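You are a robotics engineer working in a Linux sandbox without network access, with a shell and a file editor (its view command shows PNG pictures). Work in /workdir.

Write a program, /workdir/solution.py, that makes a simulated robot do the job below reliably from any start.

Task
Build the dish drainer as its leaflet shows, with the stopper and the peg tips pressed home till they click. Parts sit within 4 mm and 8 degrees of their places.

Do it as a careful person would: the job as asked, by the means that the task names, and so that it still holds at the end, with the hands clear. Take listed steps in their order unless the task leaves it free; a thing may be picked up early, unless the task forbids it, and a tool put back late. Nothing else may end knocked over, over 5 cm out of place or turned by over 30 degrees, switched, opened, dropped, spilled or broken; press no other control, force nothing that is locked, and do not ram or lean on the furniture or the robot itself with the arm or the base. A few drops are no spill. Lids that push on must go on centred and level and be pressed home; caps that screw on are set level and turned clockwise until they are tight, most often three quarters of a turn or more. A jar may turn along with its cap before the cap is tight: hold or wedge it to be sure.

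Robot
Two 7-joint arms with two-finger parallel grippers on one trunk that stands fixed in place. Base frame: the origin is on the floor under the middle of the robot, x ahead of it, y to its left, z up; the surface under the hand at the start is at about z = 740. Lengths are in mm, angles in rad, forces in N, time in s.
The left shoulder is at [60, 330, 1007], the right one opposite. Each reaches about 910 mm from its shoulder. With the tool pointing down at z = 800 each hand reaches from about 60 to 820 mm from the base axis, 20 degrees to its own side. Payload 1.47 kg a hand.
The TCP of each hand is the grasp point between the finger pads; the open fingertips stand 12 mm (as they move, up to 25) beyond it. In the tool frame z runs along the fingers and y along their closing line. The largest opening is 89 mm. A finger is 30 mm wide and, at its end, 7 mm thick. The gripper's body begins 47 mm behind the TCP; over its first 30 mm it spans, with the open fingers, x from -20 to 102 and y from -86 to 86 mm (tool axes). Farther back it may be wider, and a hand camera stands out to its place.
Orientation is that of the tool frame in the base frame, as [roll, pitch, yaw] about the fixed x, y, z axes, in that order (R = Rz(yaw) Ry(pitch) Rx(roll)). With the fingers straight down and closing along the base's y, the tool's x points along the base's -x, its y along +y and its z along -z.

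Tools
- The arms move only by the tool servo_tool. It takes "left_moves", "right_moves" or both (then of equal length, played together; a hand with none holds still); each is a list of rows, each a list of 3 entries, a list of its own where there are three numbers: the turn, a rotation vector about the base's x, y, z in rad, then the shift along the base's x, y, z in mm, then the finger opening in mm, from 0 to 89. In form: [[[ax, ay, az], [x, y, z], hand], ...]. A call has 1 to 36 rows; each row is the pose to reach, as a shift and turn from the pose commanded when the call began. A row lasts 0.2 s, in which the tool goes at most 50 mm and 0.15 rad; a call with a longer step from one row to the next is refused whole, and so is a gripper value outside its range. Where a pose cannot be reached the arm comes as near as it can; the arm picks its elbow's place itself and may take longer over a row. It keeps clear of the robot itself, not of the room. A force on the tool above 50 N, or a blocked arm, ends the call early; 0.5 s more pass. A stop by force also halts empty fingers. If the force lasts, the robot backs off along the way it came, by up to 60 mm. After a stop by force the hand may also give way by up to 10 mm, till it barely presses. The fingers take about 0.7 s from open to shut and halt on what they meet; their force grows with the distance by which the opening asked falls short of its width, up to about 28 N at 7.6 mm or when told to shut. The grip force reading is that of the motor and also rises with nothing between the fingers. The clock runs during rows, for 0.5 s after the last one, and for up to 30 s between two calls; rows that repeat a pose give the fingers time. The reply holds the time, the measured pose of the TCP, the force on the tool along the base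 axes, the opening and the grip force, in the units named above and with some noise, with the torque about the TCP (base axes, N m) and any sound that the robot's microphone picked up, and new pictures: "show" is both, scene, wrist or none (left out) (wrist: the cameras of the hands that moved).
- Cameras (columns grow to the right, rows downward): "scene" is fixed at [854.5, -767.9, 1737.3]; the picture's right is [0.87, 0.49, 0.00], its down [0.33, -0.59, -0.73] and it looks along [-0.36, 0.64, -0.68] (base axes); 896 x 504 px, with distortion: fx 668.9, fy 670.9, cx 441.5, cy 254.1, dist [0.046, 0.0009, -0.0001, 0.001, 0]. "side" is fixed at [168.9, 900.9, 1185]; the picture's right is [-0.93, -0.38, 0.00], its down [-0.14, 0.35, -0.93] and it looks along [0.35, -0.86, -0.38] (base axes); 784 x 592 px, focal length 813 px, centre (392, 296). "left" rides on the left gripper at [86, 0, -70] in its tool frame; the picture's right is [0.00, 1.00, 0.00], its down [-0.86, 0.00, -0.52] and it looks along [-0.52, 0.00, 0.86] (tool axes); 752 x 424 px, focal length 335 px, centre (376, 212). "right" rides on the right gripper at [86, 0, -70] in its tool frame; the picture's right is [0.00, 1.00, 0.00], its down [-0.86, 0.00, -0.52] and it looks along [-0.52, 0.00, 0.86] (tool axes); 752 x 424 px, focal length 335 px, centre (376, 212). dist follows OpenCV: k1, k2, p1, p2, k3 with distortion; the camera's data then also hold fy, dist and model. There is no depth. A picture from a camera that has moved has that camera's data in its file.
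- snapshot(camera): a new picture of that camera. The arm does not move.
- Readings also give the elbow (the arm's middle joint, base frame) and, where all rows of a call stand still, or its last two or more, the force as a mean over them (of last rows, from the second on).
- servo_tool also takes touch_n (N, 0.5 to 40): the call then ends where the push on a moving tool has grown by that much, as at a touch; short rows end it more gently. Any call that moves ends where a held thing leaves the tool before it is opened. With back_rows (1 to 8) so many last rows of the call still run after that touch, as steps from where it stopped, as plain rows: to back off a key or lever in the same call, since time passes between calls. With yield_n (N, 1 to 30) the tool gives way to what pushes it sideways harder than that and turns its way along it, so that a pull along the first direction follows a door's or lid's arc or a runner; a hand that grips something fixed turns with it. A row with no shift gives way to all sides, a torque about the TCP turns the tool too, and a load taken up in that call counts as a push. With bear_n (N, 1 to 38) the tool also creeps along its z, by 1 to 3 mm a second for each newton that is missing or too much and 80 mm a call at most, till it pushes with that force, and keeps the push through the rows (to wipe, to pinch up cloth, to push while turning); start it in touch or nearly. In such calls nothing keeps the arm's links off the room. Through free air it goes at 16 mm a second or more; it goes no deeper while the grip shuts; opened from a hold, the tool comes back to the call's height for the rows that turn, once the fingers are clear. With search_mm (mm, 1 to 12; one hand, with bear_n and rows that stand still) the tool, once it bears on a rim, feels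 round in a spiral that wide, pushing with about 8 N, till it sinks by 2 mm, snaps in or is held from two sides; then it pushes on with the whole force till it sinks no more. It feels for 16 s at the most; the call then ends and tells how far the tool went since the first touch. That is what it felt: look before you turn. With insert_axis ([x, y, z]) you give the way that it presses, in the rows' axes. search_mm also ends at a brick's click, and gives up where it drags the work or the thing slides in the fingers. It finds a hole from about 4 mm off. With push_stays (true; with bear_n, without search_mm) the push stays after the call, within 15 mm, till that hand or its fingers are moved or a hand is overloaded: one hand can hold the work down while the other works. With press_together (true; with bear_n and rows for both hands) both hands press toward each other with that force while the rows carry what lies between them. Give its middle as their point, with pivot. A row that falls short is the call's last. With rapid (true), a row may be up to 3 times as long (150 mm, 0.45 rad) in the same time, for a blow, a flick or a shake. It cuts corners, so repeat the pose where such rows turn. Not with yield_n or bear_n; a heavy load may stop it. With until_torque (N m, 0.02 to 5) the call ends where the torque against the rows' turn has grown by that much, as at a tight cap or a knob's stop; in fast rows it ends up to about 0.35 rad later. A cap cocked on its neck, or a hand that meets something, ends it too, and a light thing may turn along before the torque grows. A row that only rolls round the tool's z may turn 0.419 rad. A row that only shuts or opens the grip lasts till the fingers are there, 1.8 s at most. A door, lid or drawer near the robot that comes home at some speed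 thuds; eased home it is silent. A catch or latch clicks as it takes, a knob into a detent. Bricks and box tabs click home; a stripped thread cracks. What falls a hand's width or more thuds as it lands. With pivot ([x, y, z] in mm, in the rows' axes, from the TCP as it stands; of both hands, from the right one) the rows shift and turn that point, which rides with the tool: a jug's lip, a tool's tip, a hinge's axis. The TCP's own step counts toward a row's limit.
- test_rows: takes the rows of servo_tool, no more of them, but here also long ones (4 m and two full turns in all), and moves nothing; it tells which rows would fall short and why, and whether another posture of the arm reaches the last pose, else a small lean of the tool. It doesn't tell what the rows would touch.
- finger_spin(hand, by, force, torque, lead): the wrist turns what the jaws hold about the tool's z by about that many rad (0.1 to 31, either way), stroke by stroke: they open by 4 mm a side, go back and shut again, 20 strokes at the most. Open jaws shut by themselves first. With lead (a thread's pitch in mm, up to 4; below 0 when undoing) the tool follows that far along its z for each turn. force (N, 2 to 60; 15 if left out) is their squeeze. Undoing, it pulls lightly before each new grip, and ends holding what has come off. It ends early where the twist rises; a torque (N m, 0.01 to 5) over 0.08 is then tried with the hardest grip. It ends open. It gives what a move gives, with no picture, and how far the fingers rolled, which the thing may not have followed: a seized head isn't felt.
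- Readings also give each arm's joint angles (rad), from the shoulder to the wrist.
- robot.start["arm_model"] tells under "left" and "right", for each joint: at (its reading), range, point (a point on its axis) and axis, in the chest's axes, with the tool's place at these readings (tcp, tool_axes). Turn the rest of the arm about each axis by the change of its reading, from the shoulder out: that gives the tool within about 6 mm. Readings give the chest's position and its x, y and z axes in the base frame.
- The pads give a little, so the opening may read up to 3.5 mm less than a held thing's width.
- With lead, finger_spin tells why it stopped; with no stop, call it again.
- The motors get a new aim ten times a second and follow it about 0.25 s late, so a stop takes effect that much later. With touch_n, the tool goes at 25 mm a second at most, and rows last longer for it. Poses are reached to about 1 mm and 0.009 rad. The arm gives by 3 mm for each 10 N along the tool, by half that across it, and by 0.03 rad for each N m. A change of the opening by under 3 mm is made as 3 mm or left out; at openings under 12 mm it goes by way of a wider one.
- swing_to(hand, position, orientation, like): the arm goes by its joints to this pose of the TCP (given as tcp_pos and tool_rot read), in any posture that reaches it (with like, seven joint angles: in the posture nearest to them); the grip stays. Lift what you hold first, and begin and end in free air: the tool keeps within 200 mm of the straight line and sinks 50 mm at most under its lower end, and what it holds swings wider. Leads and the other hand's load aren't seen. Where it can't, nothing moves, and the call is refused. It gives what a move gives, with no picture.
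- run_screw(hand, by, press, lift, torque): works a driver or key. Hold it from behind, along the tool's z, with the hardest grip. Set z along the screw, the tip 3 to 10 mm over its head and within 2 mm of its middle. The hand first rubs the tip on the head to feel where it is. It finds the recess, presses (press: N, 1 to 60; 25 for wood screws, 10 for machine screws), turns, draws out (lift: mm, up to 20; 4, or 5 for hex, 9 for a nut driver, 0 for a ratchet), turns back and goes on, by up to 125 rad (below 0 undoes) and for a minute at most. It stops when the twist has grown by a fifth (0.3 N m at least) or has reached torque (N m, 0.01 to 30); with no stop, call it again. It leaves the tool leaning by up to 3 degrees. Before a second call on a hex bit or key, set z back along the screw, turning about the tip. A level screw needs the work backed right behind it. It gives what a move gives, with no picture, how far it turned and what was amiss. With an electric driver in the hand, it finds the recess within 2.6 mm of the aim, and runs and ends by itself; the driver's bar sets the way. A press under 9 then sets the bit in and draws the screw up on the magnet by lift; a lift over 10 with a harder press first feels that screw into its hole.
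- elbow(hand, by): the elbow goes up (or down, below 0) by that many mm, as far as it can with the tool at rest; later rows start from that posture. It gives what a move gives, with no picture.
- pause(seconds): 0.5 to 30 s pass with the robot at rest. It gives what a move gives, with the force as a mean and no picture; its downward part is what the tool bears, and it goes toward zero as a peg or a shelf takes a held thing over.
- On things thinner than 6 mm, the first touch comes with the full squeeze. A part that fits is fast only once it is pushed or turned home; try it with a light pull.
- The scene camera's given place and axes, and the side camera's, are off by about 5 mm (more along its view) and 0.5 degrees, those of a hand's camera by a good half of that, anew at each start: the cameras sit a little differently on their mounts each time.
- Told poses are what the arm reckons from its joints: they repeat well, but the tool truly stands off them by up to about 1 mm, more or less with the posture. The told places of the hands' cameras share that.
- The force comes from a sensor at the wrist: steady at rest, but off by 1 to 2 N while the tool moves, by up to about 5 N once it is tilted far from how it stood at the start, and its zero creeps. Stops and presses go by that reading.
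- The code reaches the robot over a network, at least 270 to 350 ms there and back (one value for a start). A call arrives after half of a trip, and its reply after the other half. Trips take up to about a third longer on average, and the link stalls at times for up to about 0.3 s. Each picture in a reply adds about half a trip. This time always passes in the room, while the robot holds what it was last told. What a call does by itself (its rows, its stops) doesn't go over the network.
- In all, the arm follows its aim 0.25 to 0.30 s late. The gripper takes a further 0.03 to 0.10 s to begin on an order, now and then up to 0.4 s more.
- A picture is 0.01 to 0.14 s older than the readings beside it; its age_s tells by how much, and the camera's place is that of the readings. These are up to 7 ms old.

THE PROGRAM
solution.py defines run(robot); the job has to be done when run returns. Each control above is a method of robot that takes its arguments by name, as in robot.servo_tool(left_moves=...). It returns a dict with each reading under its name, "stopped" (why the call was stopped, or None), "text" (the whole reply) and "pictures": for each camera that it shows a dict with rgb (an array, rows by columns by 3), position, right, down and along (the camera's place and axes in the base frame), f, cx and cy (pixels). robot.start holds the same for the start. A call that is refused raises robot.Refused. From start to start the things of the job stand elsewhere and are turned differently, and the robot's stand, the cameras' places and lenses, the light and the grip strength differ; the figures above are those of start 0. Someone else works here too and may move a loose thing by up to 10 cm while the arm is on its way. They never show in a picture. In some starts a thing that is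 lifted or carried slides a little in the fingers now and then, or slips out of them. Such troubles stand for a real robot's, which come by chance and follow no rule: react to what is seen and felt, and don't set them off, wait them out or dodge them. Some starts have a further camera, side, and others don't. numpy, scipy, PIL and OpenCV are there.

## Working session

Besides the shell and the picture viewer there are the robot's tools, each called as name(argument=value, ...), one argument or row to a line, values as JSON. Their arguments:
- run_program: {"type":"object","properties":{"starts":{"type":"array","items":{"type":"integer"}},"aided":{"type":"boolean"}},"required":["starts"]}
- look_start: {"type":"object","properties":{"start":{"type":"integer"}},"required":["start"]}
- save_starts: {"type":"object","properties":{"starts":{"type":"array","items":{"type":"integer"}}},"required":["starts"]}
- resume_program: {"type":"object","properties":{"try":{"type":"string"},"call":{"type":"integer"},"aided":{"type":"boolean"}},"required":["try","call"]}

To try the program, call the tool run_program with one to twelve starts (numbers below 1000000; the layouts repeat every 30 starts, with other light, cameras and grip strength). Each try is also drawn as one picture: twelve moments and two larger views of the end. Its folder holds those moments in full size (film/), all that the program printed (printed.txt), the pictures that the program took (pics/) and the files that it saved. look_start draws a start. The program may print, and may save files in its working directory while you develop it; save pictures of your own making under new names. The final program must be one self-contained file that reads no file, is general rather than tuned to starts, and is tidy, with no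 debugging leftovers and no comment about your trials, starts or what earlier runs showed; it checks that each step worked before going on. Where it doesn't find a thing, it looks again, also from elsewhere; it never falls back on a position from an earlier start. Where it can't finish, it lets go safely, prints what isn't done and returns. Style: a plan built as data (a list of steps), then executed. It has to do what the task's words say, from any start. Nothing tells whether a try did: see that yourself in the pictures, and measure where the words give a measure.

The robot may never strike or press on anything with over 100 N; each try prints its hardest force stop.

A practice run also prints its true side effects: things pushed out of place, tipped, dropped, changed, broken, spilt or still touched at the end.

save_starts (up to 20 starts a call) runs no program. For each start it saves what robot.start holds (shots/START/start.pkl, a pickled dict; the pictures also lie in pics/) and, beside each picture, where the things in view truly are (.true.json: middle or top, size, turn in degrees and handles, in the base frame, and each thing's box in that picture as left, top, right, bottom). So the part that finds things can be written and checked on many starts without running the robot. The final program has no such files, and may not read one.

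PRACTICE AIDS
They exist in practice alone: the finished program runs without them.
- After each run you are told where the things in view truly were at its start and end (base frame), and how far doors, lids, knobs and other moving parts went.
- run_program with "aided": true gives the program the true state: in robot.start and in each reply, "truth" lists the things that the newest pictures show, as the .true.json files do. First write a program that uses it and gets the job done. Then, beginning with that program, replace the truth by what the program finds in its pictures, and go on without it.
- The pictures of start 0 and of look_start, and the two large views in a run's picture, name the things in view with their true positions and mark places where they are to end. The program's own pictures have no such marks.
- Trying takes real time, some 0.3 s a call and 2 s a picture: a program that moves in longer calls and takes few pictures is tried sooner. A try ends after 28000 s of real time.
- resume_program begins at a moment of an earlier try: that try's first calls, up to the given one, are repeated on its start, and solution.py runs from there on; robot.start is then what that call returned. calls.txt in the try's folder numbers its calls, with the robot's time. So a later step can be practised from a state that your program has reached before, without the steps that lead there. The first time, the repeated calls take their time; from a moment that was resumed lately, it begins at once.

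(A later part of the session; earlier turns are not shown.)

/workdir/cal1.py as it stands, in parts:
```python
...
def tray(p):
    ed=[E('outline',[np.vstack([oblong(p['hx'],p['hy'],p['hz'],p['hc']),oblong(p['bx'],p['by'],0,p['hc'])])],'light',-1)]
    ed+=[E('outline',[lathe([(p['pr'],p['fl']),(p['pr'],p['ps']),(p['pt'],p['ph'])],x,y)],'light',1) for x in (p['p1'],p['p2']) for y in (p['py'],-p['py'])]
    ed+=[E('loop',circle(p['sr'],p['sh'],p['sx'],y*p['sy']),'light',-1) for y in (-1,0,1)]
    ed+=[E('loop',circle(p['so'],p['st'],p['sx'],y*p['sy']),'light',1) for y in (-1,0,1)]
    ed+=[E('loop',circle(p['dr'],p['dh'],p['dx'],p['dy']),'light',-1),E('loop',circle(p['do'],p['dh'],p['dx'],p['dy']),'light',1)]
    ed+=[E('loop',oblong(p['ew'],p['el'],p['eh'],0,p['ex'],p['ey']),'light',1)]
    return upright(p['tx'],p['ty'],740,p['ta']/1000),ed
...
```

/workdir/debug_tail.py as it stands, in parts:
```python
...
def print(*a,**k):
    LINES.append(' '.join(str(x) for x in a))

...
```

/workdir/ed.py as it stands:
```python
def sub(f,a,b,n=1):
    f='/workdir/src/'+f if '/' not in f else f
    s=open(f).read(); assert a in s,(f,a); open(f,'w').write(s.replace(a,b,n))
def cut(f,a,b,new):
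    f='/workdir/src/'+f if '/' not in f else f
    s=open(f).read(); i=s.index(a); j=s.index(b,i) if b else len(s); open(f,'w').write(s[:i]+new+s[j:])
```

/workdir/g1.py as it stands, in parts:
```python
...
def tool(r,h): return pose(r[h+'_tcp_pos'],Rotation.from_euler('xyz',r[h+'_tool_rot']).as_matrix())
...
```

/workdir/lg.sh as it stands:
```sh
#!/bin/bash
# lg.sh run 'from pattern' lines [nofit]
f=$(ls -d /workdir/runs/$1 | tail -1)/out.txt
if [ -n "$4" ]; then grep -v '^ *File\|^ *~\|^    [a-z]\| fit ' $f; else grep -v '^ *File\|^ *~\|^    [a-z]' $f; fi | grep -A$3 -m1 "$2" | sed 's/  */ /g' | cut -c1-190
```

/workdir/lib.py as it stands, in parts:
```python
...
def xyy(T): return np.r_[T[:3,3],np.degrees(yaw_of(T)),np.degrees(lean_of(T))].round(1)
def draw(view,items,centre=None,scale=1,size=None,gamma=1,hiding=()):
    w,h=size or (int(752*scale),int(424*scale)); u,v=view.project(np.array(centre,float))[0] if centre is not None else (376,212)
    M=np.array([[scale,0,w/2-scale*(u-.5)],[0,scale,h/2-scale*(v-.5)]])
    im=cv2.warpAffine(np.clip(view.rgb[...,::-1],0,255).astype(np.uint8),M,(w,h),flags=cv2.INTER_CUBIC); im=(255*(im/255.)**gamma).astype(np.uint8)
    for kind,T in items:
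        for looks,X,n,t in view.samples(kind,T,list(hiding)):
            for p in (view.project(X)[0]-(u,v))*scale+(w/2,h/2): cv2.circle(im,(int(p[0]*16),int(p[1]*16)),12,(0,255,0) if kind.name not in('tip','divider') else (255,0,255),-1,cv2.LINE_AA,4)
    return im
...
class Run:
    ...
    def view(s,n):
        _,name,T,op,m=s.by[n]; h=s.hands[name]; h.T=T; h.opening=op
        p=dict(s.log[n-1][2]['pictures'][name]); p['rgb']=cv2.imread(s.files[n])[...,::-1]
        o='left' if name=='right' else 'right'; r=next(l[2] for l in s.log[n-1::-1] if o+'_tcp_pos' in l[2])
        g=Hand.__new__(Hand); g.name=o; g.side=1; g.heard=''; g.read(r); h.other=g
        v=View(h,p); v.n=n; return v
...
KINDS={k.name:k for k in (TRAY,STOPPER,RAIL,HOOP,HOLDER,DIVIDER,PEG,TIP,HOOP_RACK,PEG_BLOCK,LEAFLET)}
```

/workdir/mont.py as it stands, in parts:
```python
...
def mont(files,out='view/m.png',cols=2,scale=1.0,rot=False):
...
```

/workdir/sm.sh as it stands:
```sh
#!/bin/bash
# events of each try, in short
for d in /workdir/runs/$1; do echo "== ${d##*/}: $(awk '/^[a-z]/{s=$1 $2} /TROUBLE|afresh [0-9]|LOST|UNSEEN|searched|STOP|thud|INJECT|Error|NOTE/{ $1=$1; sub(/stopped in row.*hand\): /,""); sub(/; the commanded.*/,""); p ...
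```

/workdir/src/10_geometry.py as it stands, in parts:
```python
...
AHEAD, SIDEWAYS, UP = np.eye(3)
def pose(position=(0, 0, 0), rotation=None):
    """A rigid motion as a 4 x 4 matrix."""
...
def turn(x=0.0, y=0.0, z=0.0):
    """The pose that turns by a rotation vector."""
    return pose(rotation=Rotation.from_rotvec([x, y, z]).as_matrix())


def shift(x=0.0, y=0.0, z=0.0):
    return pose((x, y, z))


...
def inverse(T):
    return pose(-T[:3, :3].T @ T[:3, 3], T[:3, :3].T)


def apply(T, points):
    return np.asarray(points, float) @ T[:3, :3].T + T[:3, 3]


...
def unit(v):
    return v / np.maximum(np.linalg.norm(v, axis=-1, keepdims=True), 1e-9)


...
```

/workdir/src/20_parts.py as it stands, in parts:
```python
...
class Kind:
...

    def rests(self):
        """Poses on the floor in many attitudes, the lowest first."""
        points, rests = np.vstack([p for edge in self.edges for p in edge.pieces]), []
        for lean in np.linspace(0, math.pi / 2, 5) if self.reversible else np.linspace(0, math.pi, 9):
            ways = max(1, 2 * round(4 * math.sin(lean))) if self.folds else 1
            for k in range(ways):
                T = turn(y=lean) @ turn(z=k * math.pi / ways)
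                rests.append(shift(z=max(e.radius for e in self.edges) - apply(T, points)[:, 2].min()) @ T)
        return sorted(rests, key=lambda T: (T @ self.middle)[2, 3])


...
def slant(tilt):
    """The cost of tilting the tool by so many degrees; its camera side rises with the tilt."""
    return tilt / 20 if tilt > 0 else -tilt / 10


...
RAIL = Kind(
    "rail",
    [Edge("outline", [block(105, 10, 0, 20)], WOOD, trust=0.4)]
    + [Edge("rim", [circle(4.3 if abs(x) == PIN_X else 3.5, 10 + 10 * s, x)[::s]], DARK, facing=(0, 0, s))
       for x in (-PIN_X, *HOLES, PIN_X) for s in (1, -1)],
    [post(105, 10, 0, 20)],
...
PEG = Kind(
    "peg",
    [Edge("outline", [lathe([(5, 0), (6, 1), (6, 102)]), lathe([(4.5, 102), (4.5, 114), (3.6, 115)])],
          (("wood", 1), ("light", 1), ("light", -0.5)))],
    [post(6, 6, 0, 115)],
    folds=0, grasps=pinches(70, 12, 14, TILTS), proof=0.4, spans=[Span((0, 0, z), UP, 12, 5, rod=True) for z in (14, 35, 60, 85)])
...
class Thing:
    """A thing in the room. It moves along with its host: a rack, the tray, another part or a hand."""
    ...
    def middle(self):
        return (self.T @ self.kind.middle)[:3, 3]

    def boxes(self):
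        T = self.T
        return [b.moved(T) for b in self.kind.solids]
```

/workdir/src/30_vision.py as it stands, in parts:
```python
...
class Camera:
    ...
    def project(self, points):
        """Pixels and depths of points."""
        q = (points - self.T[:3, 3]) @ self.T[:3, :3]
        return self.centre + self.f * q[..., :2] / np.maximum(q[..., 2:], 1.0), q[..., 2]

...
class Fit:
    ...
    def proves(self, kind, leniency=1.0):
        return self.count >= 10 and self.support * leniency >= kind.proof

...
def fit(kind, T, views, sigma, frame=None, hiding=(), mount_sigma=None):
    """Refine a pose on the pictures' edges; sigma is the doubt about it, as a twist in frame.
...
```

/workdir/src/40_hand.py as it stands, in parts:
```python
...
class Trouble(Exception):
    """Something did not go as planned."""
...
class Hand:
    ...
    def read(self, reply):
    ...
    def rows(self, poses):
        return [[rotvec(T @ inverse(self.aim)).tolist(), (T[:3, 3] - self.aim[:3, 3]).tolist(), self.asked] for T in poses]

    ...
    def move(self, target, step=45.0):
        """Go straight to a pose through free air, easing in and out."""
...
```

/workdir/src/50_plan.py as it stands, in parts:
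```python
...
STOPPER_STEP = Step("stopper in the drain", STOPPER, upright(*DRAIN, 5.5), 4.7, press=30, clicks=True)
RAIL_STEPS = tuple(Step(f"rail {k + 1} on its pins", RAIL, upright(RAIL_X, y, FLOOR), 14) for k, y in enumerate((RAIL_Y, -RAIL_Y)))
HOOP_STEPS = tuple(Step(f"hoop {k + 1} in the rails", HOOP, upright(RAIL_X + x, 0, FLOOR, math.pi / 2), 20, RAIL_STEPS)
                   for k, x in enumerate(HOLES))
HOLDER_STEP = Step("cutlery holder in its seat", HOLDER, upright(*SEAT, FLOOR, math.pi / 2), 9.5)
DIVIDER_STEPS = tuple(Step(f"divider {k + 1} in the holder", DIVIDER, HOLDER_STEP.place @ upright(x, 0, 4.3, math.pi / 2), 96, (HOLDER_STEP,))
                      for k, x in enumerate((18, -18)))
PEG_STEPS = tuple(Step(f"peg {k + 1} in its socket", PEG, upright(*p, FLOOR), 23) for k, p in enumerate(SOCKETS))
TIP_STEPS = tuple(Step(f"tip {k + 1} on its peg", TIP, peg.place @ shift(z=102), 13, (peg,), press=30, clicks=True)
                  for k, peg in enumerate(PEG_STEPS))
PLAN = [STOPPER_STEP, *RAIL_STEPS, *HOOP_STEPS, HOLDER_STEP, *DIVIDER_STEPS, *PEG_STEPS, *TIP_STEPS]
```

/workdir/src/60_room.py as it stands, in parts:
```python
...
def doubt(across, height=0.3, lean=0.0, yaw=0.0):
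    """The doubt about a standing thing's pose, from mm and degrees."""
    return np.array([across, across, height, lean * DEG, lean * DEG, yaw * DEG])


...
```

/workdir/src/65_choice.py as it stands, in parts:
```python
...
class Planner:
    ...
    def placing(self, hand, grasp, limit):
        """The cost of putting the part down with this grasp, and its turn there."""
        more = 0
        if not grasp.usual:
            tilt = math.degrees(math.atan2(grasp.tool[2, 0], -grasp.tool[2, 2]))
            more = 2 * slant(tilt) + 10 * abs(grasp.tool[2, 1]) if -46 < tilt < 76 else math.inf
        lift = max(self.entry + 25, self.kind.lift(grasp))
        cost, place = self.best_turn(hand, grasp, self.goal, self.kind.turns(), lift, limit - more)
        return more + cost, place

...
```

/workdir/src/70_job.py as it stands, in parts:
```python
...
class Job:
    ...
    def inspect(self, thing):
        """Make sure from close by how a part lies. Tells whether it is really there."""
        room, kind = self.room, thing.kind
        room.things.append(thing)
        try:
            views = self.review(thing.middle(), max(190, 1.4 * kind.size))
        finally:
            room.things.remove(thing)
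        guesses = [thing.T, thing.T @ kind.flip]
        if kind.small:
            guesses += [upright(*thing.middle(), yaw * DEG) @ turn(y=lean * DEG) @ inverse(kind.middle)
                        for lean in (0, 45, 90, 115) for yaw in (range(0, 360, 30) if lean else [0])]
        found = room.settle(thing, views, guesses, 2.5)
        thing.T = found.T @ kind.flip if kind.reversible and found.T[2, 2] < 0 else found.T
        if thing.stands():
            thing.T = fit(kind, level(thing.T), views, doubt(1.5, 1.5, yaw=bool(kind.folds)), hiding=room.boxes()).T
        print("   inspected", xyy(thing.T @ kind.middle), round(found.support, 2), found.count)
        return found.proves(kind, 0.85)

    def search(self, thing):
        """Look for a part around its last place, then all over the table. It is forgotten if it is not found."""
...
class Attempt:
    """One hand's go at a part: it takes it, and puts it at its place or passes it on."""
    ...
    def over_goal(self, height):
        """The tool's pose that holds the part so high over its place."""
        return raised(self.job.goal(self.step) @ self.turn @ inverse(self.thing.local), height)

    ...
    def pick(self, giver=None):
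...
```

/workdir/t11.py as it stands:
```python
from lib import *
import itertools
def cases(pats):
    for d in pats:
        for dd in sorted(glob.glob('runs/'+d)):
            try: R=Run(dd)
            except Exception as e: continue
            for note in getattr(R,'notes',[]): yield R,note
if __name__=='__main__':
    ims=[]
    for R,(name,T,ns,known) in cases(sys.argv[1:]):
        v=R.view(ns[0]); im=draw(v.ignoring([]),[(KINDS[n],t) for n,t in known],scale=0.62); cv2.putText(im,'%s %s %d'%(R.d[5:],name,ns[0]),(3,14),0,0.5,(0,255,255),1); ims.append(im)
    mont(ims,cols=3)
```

```bash
cd /workdir; cat > /tmp/e.py <<'EOF'
from ed import *
sub('65_choice.py','''            more = 2 * slant(tilt) + 10 * abs(grasp.tool[2, 1]) if -46 < tilt < 76 else math.inf
''','''            more = 2 * slant(tilt) + 10 * abs(grasp.tool[2, 1])
            if not -46 < tilt < 76:
                return limit, None
''')
cut('70_job.py','''        thing.T = found.T @ kind.flip if''','''        print("   inspected"''','''        frame = shift(*apply(found.T, kind.middle[:3, 3]))
        flat = fit(kind, kind.laid_flat(found.T), views, doubt(1.5, 1.5, yaw=1.5), frame, room.boxes())
        T = flat.T if flat.support > found.support - 0.04 else found.T
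        thing.T = T @ kind.flip if kind.reversible and T[2, 2] < 0 else T
''')
sub('70_job.py','''round(found.support, 2), found.count)
        return found.proves(kind, 0.85)

    def search''','''round(found.support, 2), found.count, 'flat', round(flat.support,2), xyy(found.T))
        NOTES.append((kind.name,thing.T,[v.n for v in views],[(t.kind.name,t.T) for t in room.things]))
        return found.proves(kind, 0.85)

    def search''')
sub('20_parts.py','''    def rests(self):''','''    def laid_flat(self, T):
        """The nearest pose in which the thing stands or lies square on a level floor."""
        up = T[2, :3]
        axes = np.eye(3) if self.folds else np.array([UP, unit(up * (1, 1, 0))])
        axis = axes[np.abs(axes @ up).argmax()]
        swing = Rotation.align_vectors([up], [axis * np.sign(axis @ up)])[0]
        return T @ self.middle @ pose(rotation=swing.as_matrix()) @ inverse(self.middle)

    def rests(self):''')
sub('20_parts.py','swing = Rotation.align_vectors([up], [axis * np.sign(axis @ up)])[0]','swing = Rotation.align_vectors([up], [axis * np.sign(axis @ up)])[0]')
EOF
python3 /tmp/e.py; cat > exp5.py <<'EOF'
# drop parts on purpose
RND=np.random.default_rng(int(abs(hash(time.time()))%1e6))
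_put=Attempt.put; DROPPED=[]
R_,H_,D_,P_,T_=RAIL_STEPS,HOOP_STEPS,DIVIDER_STEPS,PEG_STEPS,TIP_STEPS
SETS=[([*R_,*H_[:3]],[R_[0],R_[1],H_[0],H_[2]]),
      ([HOLDER_STEP,*D_,P_[0],T_[0]],[D_[0],D_[1],P_[0],T_[0]]),
      ([STOPPER_STEP,HOLDER_STEP,*P_[:2],*T_[:2]],[STOPPER_STEP,HOLDER_STEP,P_[1],T_[0],T_[1]])]
exec(open('/workdir/pick.py').read()) if False else None
_sv2=Job.survey
def _survey2(self):
    _sv2(self); k=PICK(self); PLAN[:]=SETS[k][0]; STATE['drops']=SETS[k][1]
Job.survey=_survey2
def _dput(self):
    job=self.job
    if DROPPED.count(self.step)>=STATE['drops'].count(self.step): return _put(self)
    DROPPED.append(self.step); hand=self.hand
    way=job.way(hand,self.over_goal(self.step.entry+25))
    poses=sum(hand.poses(way,15),[]); k=int(RND.integers(0,max(1,len(poses)-4)))
    here=hand.aim; done=0
    for w,leg in zip(way,hand.poses(way,15)):
        if done+len(leg)>k: break
        hand.move(w); done+=len(leg)
    hand.move(poses[k]); rows=hand.rows((poses[k+1:]+poses[-1:]*4)[:4])
    for r in rows: r[2]=min(89.,self.grasp.width+25)
    hand.asked=rows[-1][2]
    hand.read(job.robot.servo_tool(**{hand.name+'_moves':rows})); hand.aim=hand.T
    print('  INJECT drop',k,len(poses)); raise Trouble('dropped')
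Attempt.put=_dput
PICK=lambda job:int(job.tray.T[0,3]/50+job.tray.T[1,3]/50+.5)%3
EOF
sed -i '/^exec(open/d' exp5.py
python3 - <<'EOF'
from lib import *
T=turn(.3,1.4,.2)@turn(z=1)
for k in (RAIL,PEG): print(k.laid_flat(T)[2,:3],T[2,:3])
import json
for d in sorted(glob.glob('runs/0[12]*')):
    try:
        R=Run(d); t=dict(R.things)['tray']; print(d[9:],t[:2,3].round(),int(t[0,3]/50+t[1,3]/50+.5)%3,end='; ')
    except Exception as e: pass
EOF
sed -i 's/TROUBLE|afresh/FOUND|pass$|odd \\[|TROUBLE|afresh/' sm.sh; ./build.sh dbg exp5.py
```

```text
[-0.  1.  0.] [-0.23  0.96  0.14]
[-0.24  0.97  0.  ] [-0.23  0.96  0.14]
start0 [452. 115.] 2; start0 [452. 115.] 2; start2 [502. -35.] 0; start3 [502.  15.] 1; start0 [452. 115.] 2; start1 [502.  65.] 2; start10 [552.  65.] 0; start11 [502. 115.] 0; start2 [502. -35.] 0; start3 [502.  15.] 1; start8 [552.  65.] 0; start9 [502.  15.] 1; start1 [502.  65.] 2; start10 [552.  65.] 0; start11 [502. 115.] 0; start12 [602.  65.] 1; start13 [452. 114.] 2; start2 [502. -35.] 0; start3 [502.  15.] 1; start9 [502.  15.] 1; start12 [602.  65.] 1; start9 [502.  15.] 1; start12 [602.  65.] 1; start9 [502.  15.] 1; start22 [602. 115.] 2; start14 [452.  15.] 0; start15 [552. -35.] 1; start16 [502. 115.] 0; start17 [552.  65.] 0; start18 [602.  15.] 0; start19 [502. 115.] 0; start14 [452.  15.] 0; start15 [551. -35.] 1; start17 [552.  65.] 0; start19 [502. 115.] 0; start22 [602. 115.] 2; start16 [502. 115.] 0; start25 [651.  65.] 2; start26 [652. 115.] 0; start4 [652.  66.] 2; start5 [652.  65.] 2; start6 [602. 115.] 2; 1893 solution.py
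```

run_program(
  starts=[17,3,22],
)

```text
start 17: the program ran to its end; ended at 635 s after 314 calls; force stops 0; side effects: dry hoop2 is still touched; picture: runs/022_start17/film.png
truly, at the start (base frame, mm): bamboo rail middle [350.0, 217.0, 750.0], turned -76.0 degrees; bamboo rail middle [400.0, -33.0, 750.0], turned -81.0 degrees; plate hoop middle [429.0, 353.0, 794.0], turned -2.0 degrees; plate hoop middle [465.0, 352.0, 794.0], turned -2.0 degrees; plate hoop middle [501.0, 351.0, 794.0], turned -2.0 degrees; plate hoop middle [537.0, 350.0, 794.0], turned -2.0 degrees; plate hoop middle [573.0, 349.0, 794.0], turned -2.0 degrees; plate hoop middle [609.0, 348.0, 794.0], turned -2.0 degrees; glass peg middle [555.0, -303.0, 801.0], turned 93.0 degrees; glass peg middle [510.0, -306.0, 801.0], turned 93.0 degrees; glass peg middle [465.0, -308.0, 801.0], turned 93.0 degrees; cream cutlery holder middle [761.0, -225.0, 790.0], turned 3.0 degrees; divider middle [599.0, -301.0, 800.0], turned -87.0 degrees; divider middle [643.0, -299.0, 800.0], turned -87.0 degrees; peg tip middle [334.0, 35.0, 750.0], turned -6.0 degrees; peg tip middle [405.0, -188.0, 750.0], turned -163.0 degrees
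truly, at the end (base frame, mm): bamboo rail middle [502.0, 132.0, 755.0], turned -90.0 degrees; bamboo rail middle [602.0, 132.0, 755.0], turned -90.0 degrees; plate hoop middle [407.0, 380.0, 755.0], turned -155.0 degrees; plate hoop middle [464.0, 352.0, 794.0], turned -2.0 degrees; plate hoop middle [501.0, 351.0, 794.0], turned -2.0 degrees; plate hoop middle [536.0, 349.0, 794.0], turned -2.0 degrees; plate hoop middle [572.0, 348.0, 794.0], turned -2.0 degrees; plate hoop middle [608.0, 347.0, 794.0], turned -2.0 degrees; glass peg middle [555.0, -303.0, 801.0], turned 93.0 degrees; glass peg middle [510.0, -306.0, 801.0], turned 93.0 degrees; glass peg middle [465.0, -308.0, 801.0], turned 93.0 degrees; cream cutlery holder middle [761.0, -225.0, 790.0], turned 3.0 degrees; divider middle [599.0, -301.0, 800.0], turned -87.0 degrees; divider middle [643.0, -299.0, 800.0], turned -87.0 degrees; peg tip middle [334.0, 35.0, 750.0], turned -6.0 degrees; peg tip middle [405.0, -188.0, 750.0], turned -163.0 degrees
Trouble('the left hand fell short of its aim') cpu 74.7 calls 314 undone ['hoop 1 in', 'hoop 2 in', 'hoop 3 in'] 4 troubles

start 3: the program ran to its end; ended at 2694 s after 1393 calls; force stops 0; side effects: none; picture: runs/022_start3/film.png
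truly, at the start (base frame, mm): bamboo rail middle [358.0, 226.0, 750.0], turned -86.0 degrees; bamboo rail middle [301.0, -114.0, 750.0], turned -96.0 degrees; plate hoop middle [417.0, 323.0, 794.0], turned -1.0 degrees; plate hoop middle [453.0, 323.0, 794.0], turned -1.0 degrees; plate hoop middle [489.0, 322.0, 794.0], turned -1.0 degrees; plate hoop middle [525.0, 322.0, 794.0], turned -1.0 degrees; plate hoop middle [561.0, 321.0, 794.0], turned -1.0 degrees; plate hoop middle [597.0, 321.0, 794.0], turned -1.0 degrees; glass peg middle [428.0, -337.0, 801.0], turned 93.0 degrees; glass peg middle [383.0, -339.0, 801.0], turned 93.0 degrees; glass peg middle [338.0, -341.0, 801.0], turned 93.0 degrees; cream cutlery holder middle [600.0, -214.0, 790.0], turned -86.0 degrees; divider middle [472.0, -335.0, 800.0], turned -87.0 degrees; divider middle [517.0, -333.0, 800.0], turned -87.0 degrees; peg tip middle [321.0, 62.0, 750.0], turned 133.0 degrees; peg tip middle [375.0, -434.0, 750.0], turned -83.0 degrees
truly, at the end (base frame, mm): bamboo rail middle [358.0, 226.0, 750.0], turned -86.0 degrees; bamboo rail middle [301.0, -114.0, 750.0], turned -96.0 degrees; plate hoop middle [417.0, 323.0, 794.0], turned -1.0 degrees; plate hoop middle [453.0, 323.0, 794.0], turned -1.0 degrees; plate hoop middle [489.0, 322.0, 794.0], turned -1.0 degrees; plate hoop middle [525.0, 322.0, 794.0], turned -1.0 degrees; plate hoop middle [561.0, 321.0, 794.0], turned -1.0 degrees; plate hoop middle [597.0, 321.0, 794.0], turned -1.0 degrees; glass peg middle [426.0, -337.0, 801.0], turned 93.0 degrees; glass peg middle [574.0, -60.0, 802.0], turned 141.0 degrees; glass peg middle [364.0, -179.0, 746.0], turned 82.0 degrees; cream cutlery holder middle [544.0, -126.0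, 795.0], turned -89.0 degrees; divider middle [561.0, -125.0, 805.0], turned 91.0 degrees; divider middle [526.0, -126.0, 805.0], turned 91.0 degrees; peg tip middle [574.0, -60.0, 858.0], turned 67.0 degrees; peg tip middle [375.0, -434.0, 750.0], turned -83.0 degrees
 cpu 375.0 calls 1393 undone [] 19 troubles

start 22: the program ran to its end; ended at 3612 s after 1794 calls; force stops 0; side effects: dry tip2 on the floor; picture: runs/022_start22/film.png
truly, at the start (base frame, mm): bamboo rail middle [389.0, 219.0, 750.0], turned -94.0 degrees; bamboo rail middle [453.0, 14.0, 750.0], turned -94.0 degrees; plate hoop middle [463.0, 381.0, 794.0], turned -2.0 degrees; plate hoop middle [499.0, 380.0, 794.0], turned -2.0 degrees; plate hoop middle [535.0, 379.0, 794.0], turned -2.0 degrees; plate hoop middle [571.0, 377.0, 794.0], turned -2.0 degrees; plate hoop middle [607.0, 376.0, 794.0], turned -2.0 degrees; plate hoop middle [643.0, 375.0, 794.0], turned -2.0 degrees; glass peg middle [602.0, -225.0, 801.0], turned 90.0 degrees; glass peg middle [557.0, -225.0, 801.0], turned 90.0 degrees; glass peg middle [512.0, -225.0, 801.0], turned 90.0 degrees; cream cutlery holder middle [587.0, -141.0, 790.0], turned -93.0 degrees; divider middle [646.0, -225.0, 800.0], turned -90.0 degrees; divider middle [691.0, -225.0, 800.0], turned -90.0 degrees; peg tip middle [398.0, -117.0, 750.0], turned -130.0 degrees; peg tip middle [586.0, -286.0, 750.0], turned -84.0 degrees
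truly, at the end (base frame, mm): bamboo rail middle [389.0, 219.0, 750.0], turned -94.0 degrees; bamboo rail middle [453.0, 14.0, 750.0], turned -94.0 degrees; plate hoop middle [463.0, 381.0, 794.0], turned -2.0 degrees; plate hoop middle [499.0, 380.0, 794.0], turned -2.0 degrees; plate hoop middle [535.0, 379.0, 794.0], turned -2.0 degrees; plate hoop middle [571.0, 377.0, 794.0], turned -2.0 degrees; plate hoop middle [607.0, 376.0, 794.0], turned -2.0 degrees; plate hoop middle [643.0, 375.0, 794.0], turned -2.0 degrees; glass peg middle [602.0, -225.0, 801.0], turned 90.0 degrees; glass peg middle [603.0, 40.0, 802.0], turned 116.0 degrees; glass peg middle [674.0, 40.0, 802.0], turned 107.0 degrees; cream cutlery holder middle [691.0, -98.0, 790.0], turned -88.0 degrees; divider middle [647.0, -225.0, 800.0], turned -90.0 degrees; divider middle [692.0, -225.0, 800.0], turned -90.0 degrees; peg tip middle [674.0, 40.0, 858.0], turned -68.0 degrees; peg tip middle [600.0, -23.0, 755.0], turned -164.0 degrees
 cpu 999.4 calls 1794 undone ['cutlery h', 'tip 2 on '] 18 troubles
```

```bash
cd /workdir; ./sm.sh '022*'
```

```text
== 022_start17: [rail1] INJECT drop 18 25 | TROUBLE dropped | FOUND rail [546.4 142.9 764. 95. 4.8] None | [rail2] INJECT drop 0 7 | TROUBLE dropped | FOUND rail [543. 144. 763.9 94.8 4.7] None | afresh 1 [ 0.2 0.3 0.2 -0. -4.8 -0. ] 0.82 0.8 | #246 STOP: the held thing left the tool | TROUBLE the left hand was stopped on its way | FOUND rail [501.8 133. 755.5 -89.8 1. ] tray | [hoop1] #284 heard: thud | INJECT drop 10 39 | TROUBLE dropped | print(' INJECT drop',k,len(poses)); raise Trouble('dropped') | 
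== 022_start22: [stopperin] INJECT drop 2 24 | TROUBLE dropped | FOUND stopper [ 431.1 -167.7 752.7 -0. 0. ] None | [cutleryholder] INJECT drop 4 13 | TROUBLE dropped | FOUND holder [ 606.2 -101.7 789.3 178.2 180. ] None | pick left ODD [ 38. 0. 9.4 180. 0. ] 5.8 -2 pass | TROUBLE the holder cannot be passed on | FOUND holder [ 607.7 -102.6 790. 178.2 179.3] None | pick left ODD [ 37.9 0. 9.4 -180. 0.3] 5.7 -2 pass | TROUBLE the holder cannot be passed on | FOUND holder [ 607.3 -102.1 789.7 178.6 180. ] None | pick left ODD [ 38. 0. 9.4 -180. 0. ] 5.8 -1 pass | TROUBLE the holder cannot be passed on | FOUND holder [ 608.1 -102.4 789.7 -1.4 179.5] None | pick left ODD [-38. 0. 9.4 -0. 0.2] 5.7 -1 pass | TROUBLE the holder cannot be passed on | FOUND holder [ 607.5 -101.6 789.7 -1. 180. ] None | pick left ODD [-38. 0. 9.4 -0. 0. ] 5.8 -1 pass | odd [-0.3 0.1 0.4 -0.2 -0.3 -0. ] 0.82 164 | TROUBLE the holder is not where it was | FOUND holder [ 698.8 -114.5 789.6 178.6 179.3] None | [peg2] INJECT drop 10 22 | TROUBLE dropped | FOUND peg [579.8 -91.2 797.8 -0.5 0. ] None | [tip1] #913 heard: thud | INJECT drop 1 40 | TROUBLE dropped | #914 heard: thud, thud | LOST tip | [tip2] #1112 heard: thud | INJECT drop 36 44 | TROUBLE dropped | LOST tip | TROUBLE no part or no grasp | [cutleryholder] pick right ODD [ 38. 0. 9.4 -180. 0.1] 7.0 -1 pass | TROUBLE the right hand fell short of its aim | FOUND holder [ 698.2 -114.3 789.5 178.7 179.4] None | pick right ODD [ 38. 0. 9.4 180. 0.1] 7.0 -1 pass | odd [ 0.7 0.7 0.3 -3.2 -0.4 -0.1] 0.83 159 | TROUBLE the holder is not where it was | FOUND holder [ 696.6 -110.3 789.7 179.2 179.5] None | pick right ODD [ 38. 0. 9.4 180. 0.1] 7.0 -1 pass | odd [ 0.6 0.7 0.2 -3.8 -0. -0.2] 0.81 159 | TROUBLE the holder is not where it was | FOUND holder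 [ 694.4 -106.6 789.9 179.9 180. ] None | pick right ODD [ 38. 0. 9.4 180. 0. ] 6.9 0 pass | odd [-0.2 0.2 0.7 -1.8 -0.1 0.2] 0.82 161 | TROUBLE the holder is not where it was | FOUND holder [ 693.6 -105. 790. -179.6 180. ] None | pick right ODD [ 38. 0. 9.4 -180. 0. ] 6.9 0 pass | odd [-1.5 0.7 0.8 -3.8 0.2 0.3] 0.8 165 | TROUBLE the holder is not where it was | FOUND holder [ 694. -100.9 789.6 -178.4 179.4] None | pick right ODD [ 38. 0. 9.4 -180. 0.2] 7.0 2 pass | odd [ 1. 0.7 0. -3.4 -0.2 0.2] 0.83 159 | TROUBLE the holder is not where it was | FOUND holder [ 691.6 -98. 789.8 -177.8 179.5] None | [tip2] TROUBLE no part or no grasp | 
== 022_start3: [cutleryholder] afresh 1 [-0.4 -0.3 6.4 -0.1 0. 0. ] 0.64 0.84 | [divider1] INJECT drop 44 49 | TROUBLE dropped | FOUND divider [587.9 53.3 758.7 113.2 78.7] None | pick left ODD [ 0. 24.8 38.9 90. 86.4] 7.9 23 pass | TROUBLE the fingers did not close on the divider | FOUND divider [589. 50.9 758.1 111.2 79.6] None | pick left ODD [-0. 24.9 38.4 90. 85.4] 7.6 21 pass | TROUBLE the fingers did not close on the divider | FOUND divider [589.1 51.2 758. 110.5 79.3] None | pick left ODD [ 0. 24.9 38.6 90. 85.7] 7.7 21 pass | TROUBLE the fingers did not close on the divider | FOUND divider [591.7 44.2 759.6 109.2 78.1] None | pick left ODD [-0. 24.8 39.1 90. 87. ] 7.7 19 pass | TROUBLE the fingers did not close on the divider | FOUND divider [591.9 39.1 759.5 104.9 77.4] None | pick left ODD [ 0. 24.8 39.4 90. 87.6] 7.5 15 pass | TROUBLE the fingers did not close on the divider | FOUND divider [592.8 33.5 758.2 101.2 78.7] None | [divider2] pick left ODD [ 0. 24.8 38.8 90. 86.3] 7.3 11 pass | TROUBLE the fingers did not close on the divider | FOUND divider [591.7 32.8 759.2 99.7 76.8] None | pick left ODD [-0. 24.7 39.6 90. 88.2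] 7.2 10 pass | TROUBLE the fingers did not close on the divider | FOUND divider [ 517.7 -331.9 801.2 92.4 1.1] peg block | #523 heard: thud | INJECT drop 16 25 | TROUBLE dropped | FOUND divider [589.9 35.1 759. 100.5 77.4] None | pick left ODD [-0. 24.8 39.4 90. 87.7] 7.3 11 pass | TROUBLE the fingers did not close on the divider | FOUND divider [590.1 32.8 757.3 98.6 78.2] None | pick left ODD [ 0. 24.8 39. 90. 86.8] 7.5 9 pass | TROUBLE the fingers did not close on the divider | FOUND divider [589. 28. 758.6 96.3 76.8] None | pick left ODD [-0. 24.7 59.7 90. 88.2] 7.9 6 pass | TROUBLE the fingers did not close on the divider | FOUND divider [589.2 24.9 757.8 94.2 77.3] None | [peg1] #731 heard: thud | INJECT drop 16 46 | TROUBLE dropped | FOUND peg [ 414.7 -250.2 799. 0.2 0. ] None | TROUBLE it found no way there; nothing moved | FOUND peg [ 380.9 -338.3 802.3 2.7 0.2] peg block | [tip1] #860 heard: thud | INJECT drop 3 35 | TROUBLE dropped | FOUND tip [319.9 61.8 750.2 -0.1 0. ] None | [divider1] pick left ODD [ 0. 21.3 100.8 -90. 102.7] 8.6 4 pass | odd [-0.6 0.2 0.8 0.8 -0.2 0.6] 0.83 153 | afresh 1 [-0.8 0.2 1.9 -0.1 -0.3 0. ] 0.93 0.86 | [divider2] TROUBLE the fingers did not close on the divider | FOUND divider [ 541.2 -317.7 760.6 122.3 90. ] None | pick left ODD [33.7 0. 10.4 -0. 60. ] 9.6 -88 pass | TROUBLE the divider cannot be passed on | FOUND divider [ 540.1 -317.7 760.8 -27.7 90. ] None | pick left ODD [ -33.7 0. 10.4 -180. 60. ] 9.6 -88 pass | TROUBLE the divider cannot be passed on | FOUND divider [ 538.9 -308.4 762.5 -45.4 90. ] None | pick right ODD [-29.5 0. 16. 180. 90. ] 8.4 93 pass | TROUBLE the divider is not where it was | FOUND divider [ 539. -308.8 761.5 93.8 90. ] None | pick right ODD [29.5 0. 16. 0. 90. ] 8.4 93 pass | odd [ 1.4 0. 0.7 -0.2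 -0.2 0.1] 0.89 68 | afresh 1 [-3.3 0.1 -1.3 -0. 2.1 0. ] 0.84 0.58 | 
```

```bash
cd /workdir; ./lg.sh 022_start17 'rail 2' 400 nofit | grep -v tier | head -42; echo; ./lg.sh 022_start3 'divider 1' 400 nofit | grep -v tier | head -16; echo;  ./lg.sh 022_start22 'cutlery' 400 nofit | head -24; cat calls.py
```

```text
rail 2 on its pins
 pick left usual [ 0. 0. 29. 0. 180.] 3.2 -85 
 gripped 19.9 [ 0.1 -0.1 -0.7]
 INJECT drop 0 7
 TROUBLE dropped
 inspected [543. 144. 763.9 94.8 4.7] 0.93 969 flat 0.6 [543. 144.8 754. 94.8 4.7]
 FOUND rail [543. 144. 763.9 94.8 4.7] None
 pick left usual [ 0. 0. 29. 0. 180.] 3.2 -85 
 gripped 19.9 [ 0.2 0.2 -0.2]
 afresh 1 [ 0.2 0.3 0.2 -0. -4.8 -0. ] 0.82 0.8
 #246 STOP: stopped in row 2 (left hand): the held thing left the tool; the commanded pose is now the measured one
 TROUBLE the left hand was stopped on its way
 FOUND rail [501.8 133. 755.5 -89.8 1. ] tray
hoop 1 in the rails
 pick left usual [ 36. 0. 93.7 0. 180. ] 1.3 88 
 gripped 6.0 [ 1.9 -0.1 -0.3]
 #284 heard: thud
 INJECT drop 10 39
 TROUBLE dropped
Stopped: the left hand fell short of its aim
Traceback (most recent call last):
<run_path>.Trouble: dropped

During handling of the above exception, another exception occurred:

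Traceback (most recent call last):
<run_path>.Trouble: the left hand fell short of its aim

cpu 74.7 calls 314

divider 1 in the holder
 pick right usual [ 0. 0. 114.5 0. 180. ] 2.5 -87 
 gripped 2.7 [0.1 0.2 0.1]
 INJECT drop 44 49
 TROUBLE dropped
 inspected [587.9 53.3 758.7 113.2 78.7] 0.88 720 flat 0.4 [537.8 30.7 747.7 113.2 78.7]
 FOUND divider [587.9 53.3 758.7 113.2 78.7] None
 pick left ODD [ 0. 24.8 38.9 90. 86.4] 7.9 23 pass
 gripped 35.7 [-1. 0.3 4.3]
 TROUBLE the fingers did not close on the divider
 #194 TEST left hand would fall short: row 2, 3 (row 2: the arm is stretched; short by 40.0 mm and 0.489 rad; another posture of the arm reaches the last pose)
 #195 TEST left hand would fall short: row 2, 3 (row 2: the arm is stretched; short by 5.0 mm and 0.052 rad; another posture of the arm reaches the last pose)
 #196 TEST left hand would fall short: row 2, 3 (row 2: the arm is stretched; short by 20.0 mm and 0.192 rad; another posture of the arm reaches the last pose)
 #197 TEST left hand would fall short: row 2, 3 (row 2: the arm is stretched; short by 33.0 mm and 0.332 rad; another posture of the arm reaches the last pose)
 #198 TEST left hand would fall short: row 2, 3 (row 2: joint 6, 7 at its end (1 is at the shoulder); short by 44.0 mm and 0.593 rad; another posture of the arm reaches the last pose)
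 #199 TEST left hand would fall short: row 2, 3 (row 2: joint 6, 7 at its end (1 is at the shoulder); short by 9.0 mm and 0.087 rad; another posture of the arm reaches the last pose)

cutlery holder in its seat
 pick right usual [ 0. 0. 91.6 0. 180. ] 0.5 -3 
 gripped 56.1 [-0.4 0.1 -0.4]
 INJECT drop 4 13
 TROUBLE dropped
 tier 12 [ 606.3 -102. 789.8 -1.9 0.2] 0.86 1387
 inspected [ 606.2 -101.7 789.3 178.2 180. ] 0.86 958 flat 0.83 [ 606. -101.6 839.6 178.1 179.5]
 FOUND holder [ 606.2 -101.7 789.3 178.2 180. ] None
 pick left ODD [ 38. 0. 9.4 180. 0. ] 5.8 -2 pass
 gripped 56.1 [-0.5 -0.2 -0.1]
 #234 TEST right hand would fall short: row 3, 4, 5 (row 3: joint 2, 4 at its end (1 is at the shoulder); short by 74.0 mm and 0.436 rad; another posture of the arm reaches the last pose)
 #236 TEST right hand would fall short: row 4 (row 4: the arm would meet the other arm; short by 62.0 mm and 0.122 rad; no clear posture reaches the last pose from here)
 #238 TEST right hand would fall short: row 4 (row 4: the arm would meet the other arm; short by 92.0 mm and 0.297 rad; no clear posture reaches the last pose from here; it does with the too
 TROUBLE the holder cannot be passed on
 tier 9 [ 607.5 -102.1 790.1 -1.9 0. ] 0.82 1369
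 inspected [ 607.7 -102.6 790. 178.2 179.3] 0.79 958 flat 0.73 [ 607.4 -102.1 840. 178.2 179.3]
 FOUND holder [ 607.7 -102.6 790. 178.2 179.3] None
 pick left ODD [ 37.9 0. 9.4 -180. 0.3] 5.7 -2 pass
 gripped 56.1 [-0.2 -0.2 0.1]
 #308 TEST right hand would fall short: row 5 (row 5: the arm would meet the other arm; short by 41.0 mm and 0.192 rad; no clear posture reaches the last pose from here)
 #310 TEST right hand would fall short: row 4 (row 4: the arm would meet the other arm; short by 62.0 mm and 0.122 rad; no clear posture reaches the last pose from here)
 #312 TEST right hand would fall short: row 4 (row 4: the arm would meet the other arm; short by 61.0 mm and 0.122 rad; no clear posture reaches the last pose from here)
 TROUBLE the holder cannot be passed on
 tier 9 [ 607.3 -102. 789.8 -1.3 0.2] 0.74 1368
from lib import *
R=Run(sys.argv[1]); a,b=int(sys.argv[2]),int(sys.argv[3])
for n,(name,k,r) in enumerate(R.log,1):
    if not a<=n<=b: continue
    if name in('snapshot','test_rows'): print(n,name,k.get('camera','')); continue
    h=k.get('hand') or ('left' if 'left_moves' in k else 'right')
    T=pose(r[h+'_tcp_pos'],Rotation.from_euler('xyz',r[h+'_tool_rot']).as_matrix())
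    m=k.get(h+'_moves',[[[0]*3,[0]*3,0]])
    print(n,h[0],len(m),np.round(m[-1][1],1),np.degrees(m[-1][0]).round(1),m[-1][2],{a:b for a,b in k.items() if 'moves' not in a and name=='servo_tool'},'->',T[:3,3].round(1),round(np.degrees(heading_of(T)),1),round(180-np.degrees(lean_of(T)),1),'op',r[h+'_opening'],'F',r[h+'_ft_force'],'M',r[h+'_wrist_torque'],r.get('heard',''),(r['stopped'] or '')[:18])
```

```bash
cd /workdir; cat > t14.py <<'EOF'
from t11 import *
# t14 run idx,... : draw notes (inspect ones)
ims=[]
for a in sys.argv[1:]:
    d,idx=a.split(':'); R=Run(d)
    if not idx: print(d,[(i,n[0],n[2][0],len(n[2])) for i,n in enumerate(R.notes)]); continue
    for i in idx.split(','):
        name,T,ns,known=R.notes[int(i)]; k=KINDS[name]; c=(T@k.middle)[:3,3]
        for n in ns:
            v=R.view(n); z=v.project(c)[1]
            im=draw(v,[(k,T)],c,min(5,z/335*260/max(k.size*1.4,60)),(290,260),hiding=[b for n_,t in known for b in Thing(KINDS[n_],t).boxes()]); cv2.putText(im,'%s %s %d'%(d[-2:],name,n),(3,14),0,0.5,(0,255,255),1); ims.append(im)
        ims+=[ims[-1]*0]*(4-len(ns))
if ims: mont(ims,cols=4)
EOF
python3 t14.py 022_start22: 022_start3: | cut -c1-1100
```

```text
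022_start22 [(0, 'stopper', 91, 4), (1, 'stopper', 114, 4), (2, 'holder', 182, 4), (3, 'holder', 205, 4), (4, 'holder', 256, 4), (5, 'holder', 279, 4), (6, 'holder', 330, 4), (7, 'holder', 353, 4), (8, 'holder', 404, 4), (9, 'holder', 427, 4), (10, 'holder', 478, 4), (11, 'holder', 500, 4), (12, 'holder', 565, 4), (13, 'holder', 588, 4), (14, 'holder', 608, 2), (15, 'holder', 634, 4), (16, 'holder', 660, 4), (17, 'holder', 683, 4), (18, 'holder', 708, 4), (19, 'holder', 727, 4), (20, 'holder', 754, 4), (21, 'holder', 774, 4), (22, 'peg', 836, 4), (23, 'peg', 862, 4), (24, 'tip', 924, 4), (25, 'tip', 947, 4), (26, 'tip', 971, 4), (27, 'tip', 994, 4), (28, 'tip', 1016, 4), (29, 'tip', 1036, 4), (30, 'tip', 1059, 4), (31, 'tip', 1123, 4), (32, 'tip', 1146, 4), (33, 'tip', 1170, 4), (34, 'tip', 1195, 4), (35, 'tip', 1217, 4), (36, 'tip', 1239, 4), (37, 'tip', 1259, 4), (38, 'tip', 1282, 4), (39, 'holder', 1354, 4), (40, 'holder', 1374, 4), (41, 'holder', 1430, 4), (42, 'holder', 1450, 4), (43, 'holder', 1506, 4), (44, 'holder', 1526, 4), (45, 'holder', 1581, 4), (46, 'holder', 1601, 4), 
022_start3 [(0, 'divider', 140, 4), (1, 'divider', 163, 4), (2, 'divider', 193, 2), (3, 'divider', 211, 2), (4, 'divider', 239, 2), (5, 'divider', 257, 2), (6, 'divider', 285, 2), (7, 'divider', 306, 4), (8, 'divider', 339, 4), (9, 'divider', 362, 4), (10, 'divider', 392, 2), (11, 'divider', 410, 2), (12, 'divider', 441, 4), (13, 'divider', 464, 4), (14, 'divider', 494, 2), (15, 'divider', 531, 4), (16, 'divider', 554, 4), (17, 'divider', 584, 2), (18, 'divider', 602, 2), (19, 'divider', 633, 4), (20, 'divider', 656, 4), (21, 'divider', 698, 1), (22, 'divider', 703, 2), (23, 'peg', 739, 4), (24, 'peg', 762, 4), (25, 'peg', 808, 4), (26, 'tip', 871, 4), (27, 'tip', 895, 4), (28, 'divider', 1043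, 4), (29, 'divider', 1066, 4), (30, 'divider', 1124, 4), (31, 'divider', 1147, 4), (32, 'divider', 1208, 4), (33, 'divider', 1231, 4), (34, 'divider', 1264, 4), (35, 'divider', 1290, 4)]
```

```bash
cd /workdir; python3 t14.py 022_start22:3 022_start3:1,29 022_start22:31; python3 calls.py 022_start3 184 192 | cut -c1-220; python3 calls.py 022_start17 243 247| cut -c1-200;  python3 calls.py 022_start17 284 314 | cut -c1-200 | tail -8
```

```text
184 l 11 [ 10.9   0.7 -38.5] [-0.  0.  0.] 61 {'touch_n': 6} -> [566.9  46.8 779.3] 23.2 16.1 op 60.9 F [0.1, 0.1, 0.3] M [-0.02, 0.02, 0.01]  
185 snapshot left
186 l 4 [-0.   0.  -0.1] [-0.  0.  0.] 36.0 {} -> [567.2  46.5 781.9] 23.2 16.1 op 35.7 F [-1.0, 0.3, 4.3] M [0.01, -0.03, 0.0]  
187 l 4 [0. 0. 0.] [0. 0. 0.] 61.0 {} -> [567.   46.5 781.9] 23.1 16.1 op 60.5 F [-0.6, 0.3, 0.3] M [-0.05, -0.08, -0.01]  
188 l 3 [-15.1  -0.9  52.9] [ 0.  0. -0.] 61.0 {} -> [552.4  45.8 831.9] 23.2 16.1 op 60.5 F [-0.2, 0.6, 0.5] M [-0.09, -0.01, -0.02]  
189 test_rows 
190 test_rows 
191 l 7 [  0.    0.  153.4] [-0.  0. -0.] 89.0 {} -> [551.7  45.6 985.6] 23.1 16.0 op 88.4 F [-0.2, 0.3, 0.7] M [-0.05, 0.0, 0.0]  
192 l 14 [ 0.7 21.9  0.1] [  5.1 -16.7 -49.7] 89.0 {} -> [553.   67.5 985.5] -27.3 30.8 op 88.4 F [-0.3, 0.1, 0.1] M [0.0, -0.05, 0.01]  
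243 test_rows 
244 l 2 [0.  0.  5.6] [-0.  0. -0.] 8.0 {} -> [502.2 133.5 838.1] -89.8 0.0 op 19.9 F [0.1, 0.0, -0.8] M [0.0, 0.0, 0.0]  
245 l 2 [ 0.3  0.2 -0. ] [-4.8 -0.  -0.1] 8.0 {} -> [502.2 133.7 837.9] -89.8 4.6 op 19.9 F [0.1, -0.1, -0.8] M [0.01, 0.01, 0.0]  
246 l 2 [ -0.   -0.1 -24.7] [-0.  0. -0.] 8.0 {} -> [502.3 133.2 813.2] -89.8 4.8 op 8.4 F [0.3, -0.2, -0.2] M [0.02, 0.03, 0.0]  stopped in row 2 (
247 l 4 [0. 0. 0.] [0. 0. 0.] 8.0 {} -> [502.3 133.2 813.4] -89.8 4.8 op 8.4 F [0.3, -0.3, -0.2] M [0.04, 0.03, 0.0]  
307 l 2 [ -0.    0.  -29.7] [-0. -0. -0.] 89.0 {} -> [438.9 107.2 956.4] 7.6 54.9 op 88.3 F [0.7, 0.0, -0.2] M [-0.02, 0.0, 0.01]  
308 snapshot left
309 test_rows 
310 test_rows 
311 l 8 [106.8 147.6   0. ] [-1.7 12.2  0.4] 89.0 {} -> [546.4 254.7 957. ] 8.0 42.8 op 88.3 F [0.6, 0.0, -0.3] M [-0.02, -0.01, 0.01]  
312 l 6 [-54.8 139.1  -0.1] [-1.6 11.6  0.4] 89.0 {} -> [491.  393.6 956.5] 8.2 30.9 op 88.3 F [0.5, -0.1, -0.5] M [0.0, 0.0, 0.01]  
313 l 5 [   0.     0.  -106.8] [ 0.1 -0.   0. ] 89.0 {} -> [494.  391.7 854.7] 8.1 31.2 op 89.2 F [0.3, -1.2, 7.0] M [-0.42, -0.07, -0.04]  
314 l 2 [-2.8  2.  -4.8] [0.6 0.3 0.2] 89.0 {} -> [493.  391.6 854.7] 8.2 31.4 op 89.5 F [0.1, -4.0, 13.0] M [-0.72, -0.12, -0.05]  Traceback (most recent call last):
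  File "/workdir/t14.py", line 10, in <module>
    v=R.view(n); z=v.project(c)[1]
  File "/workdir/lib.py", line 26, in view
    p=dict(s.log[n-1][2]['pictures'][name]); p['rgb']=cv2.imread(s.files[n])[...,::-1]
           ~~~~~~~~~~~~~~~~~~~~~~~~~^^^^^^
KeyError: 'right'
```

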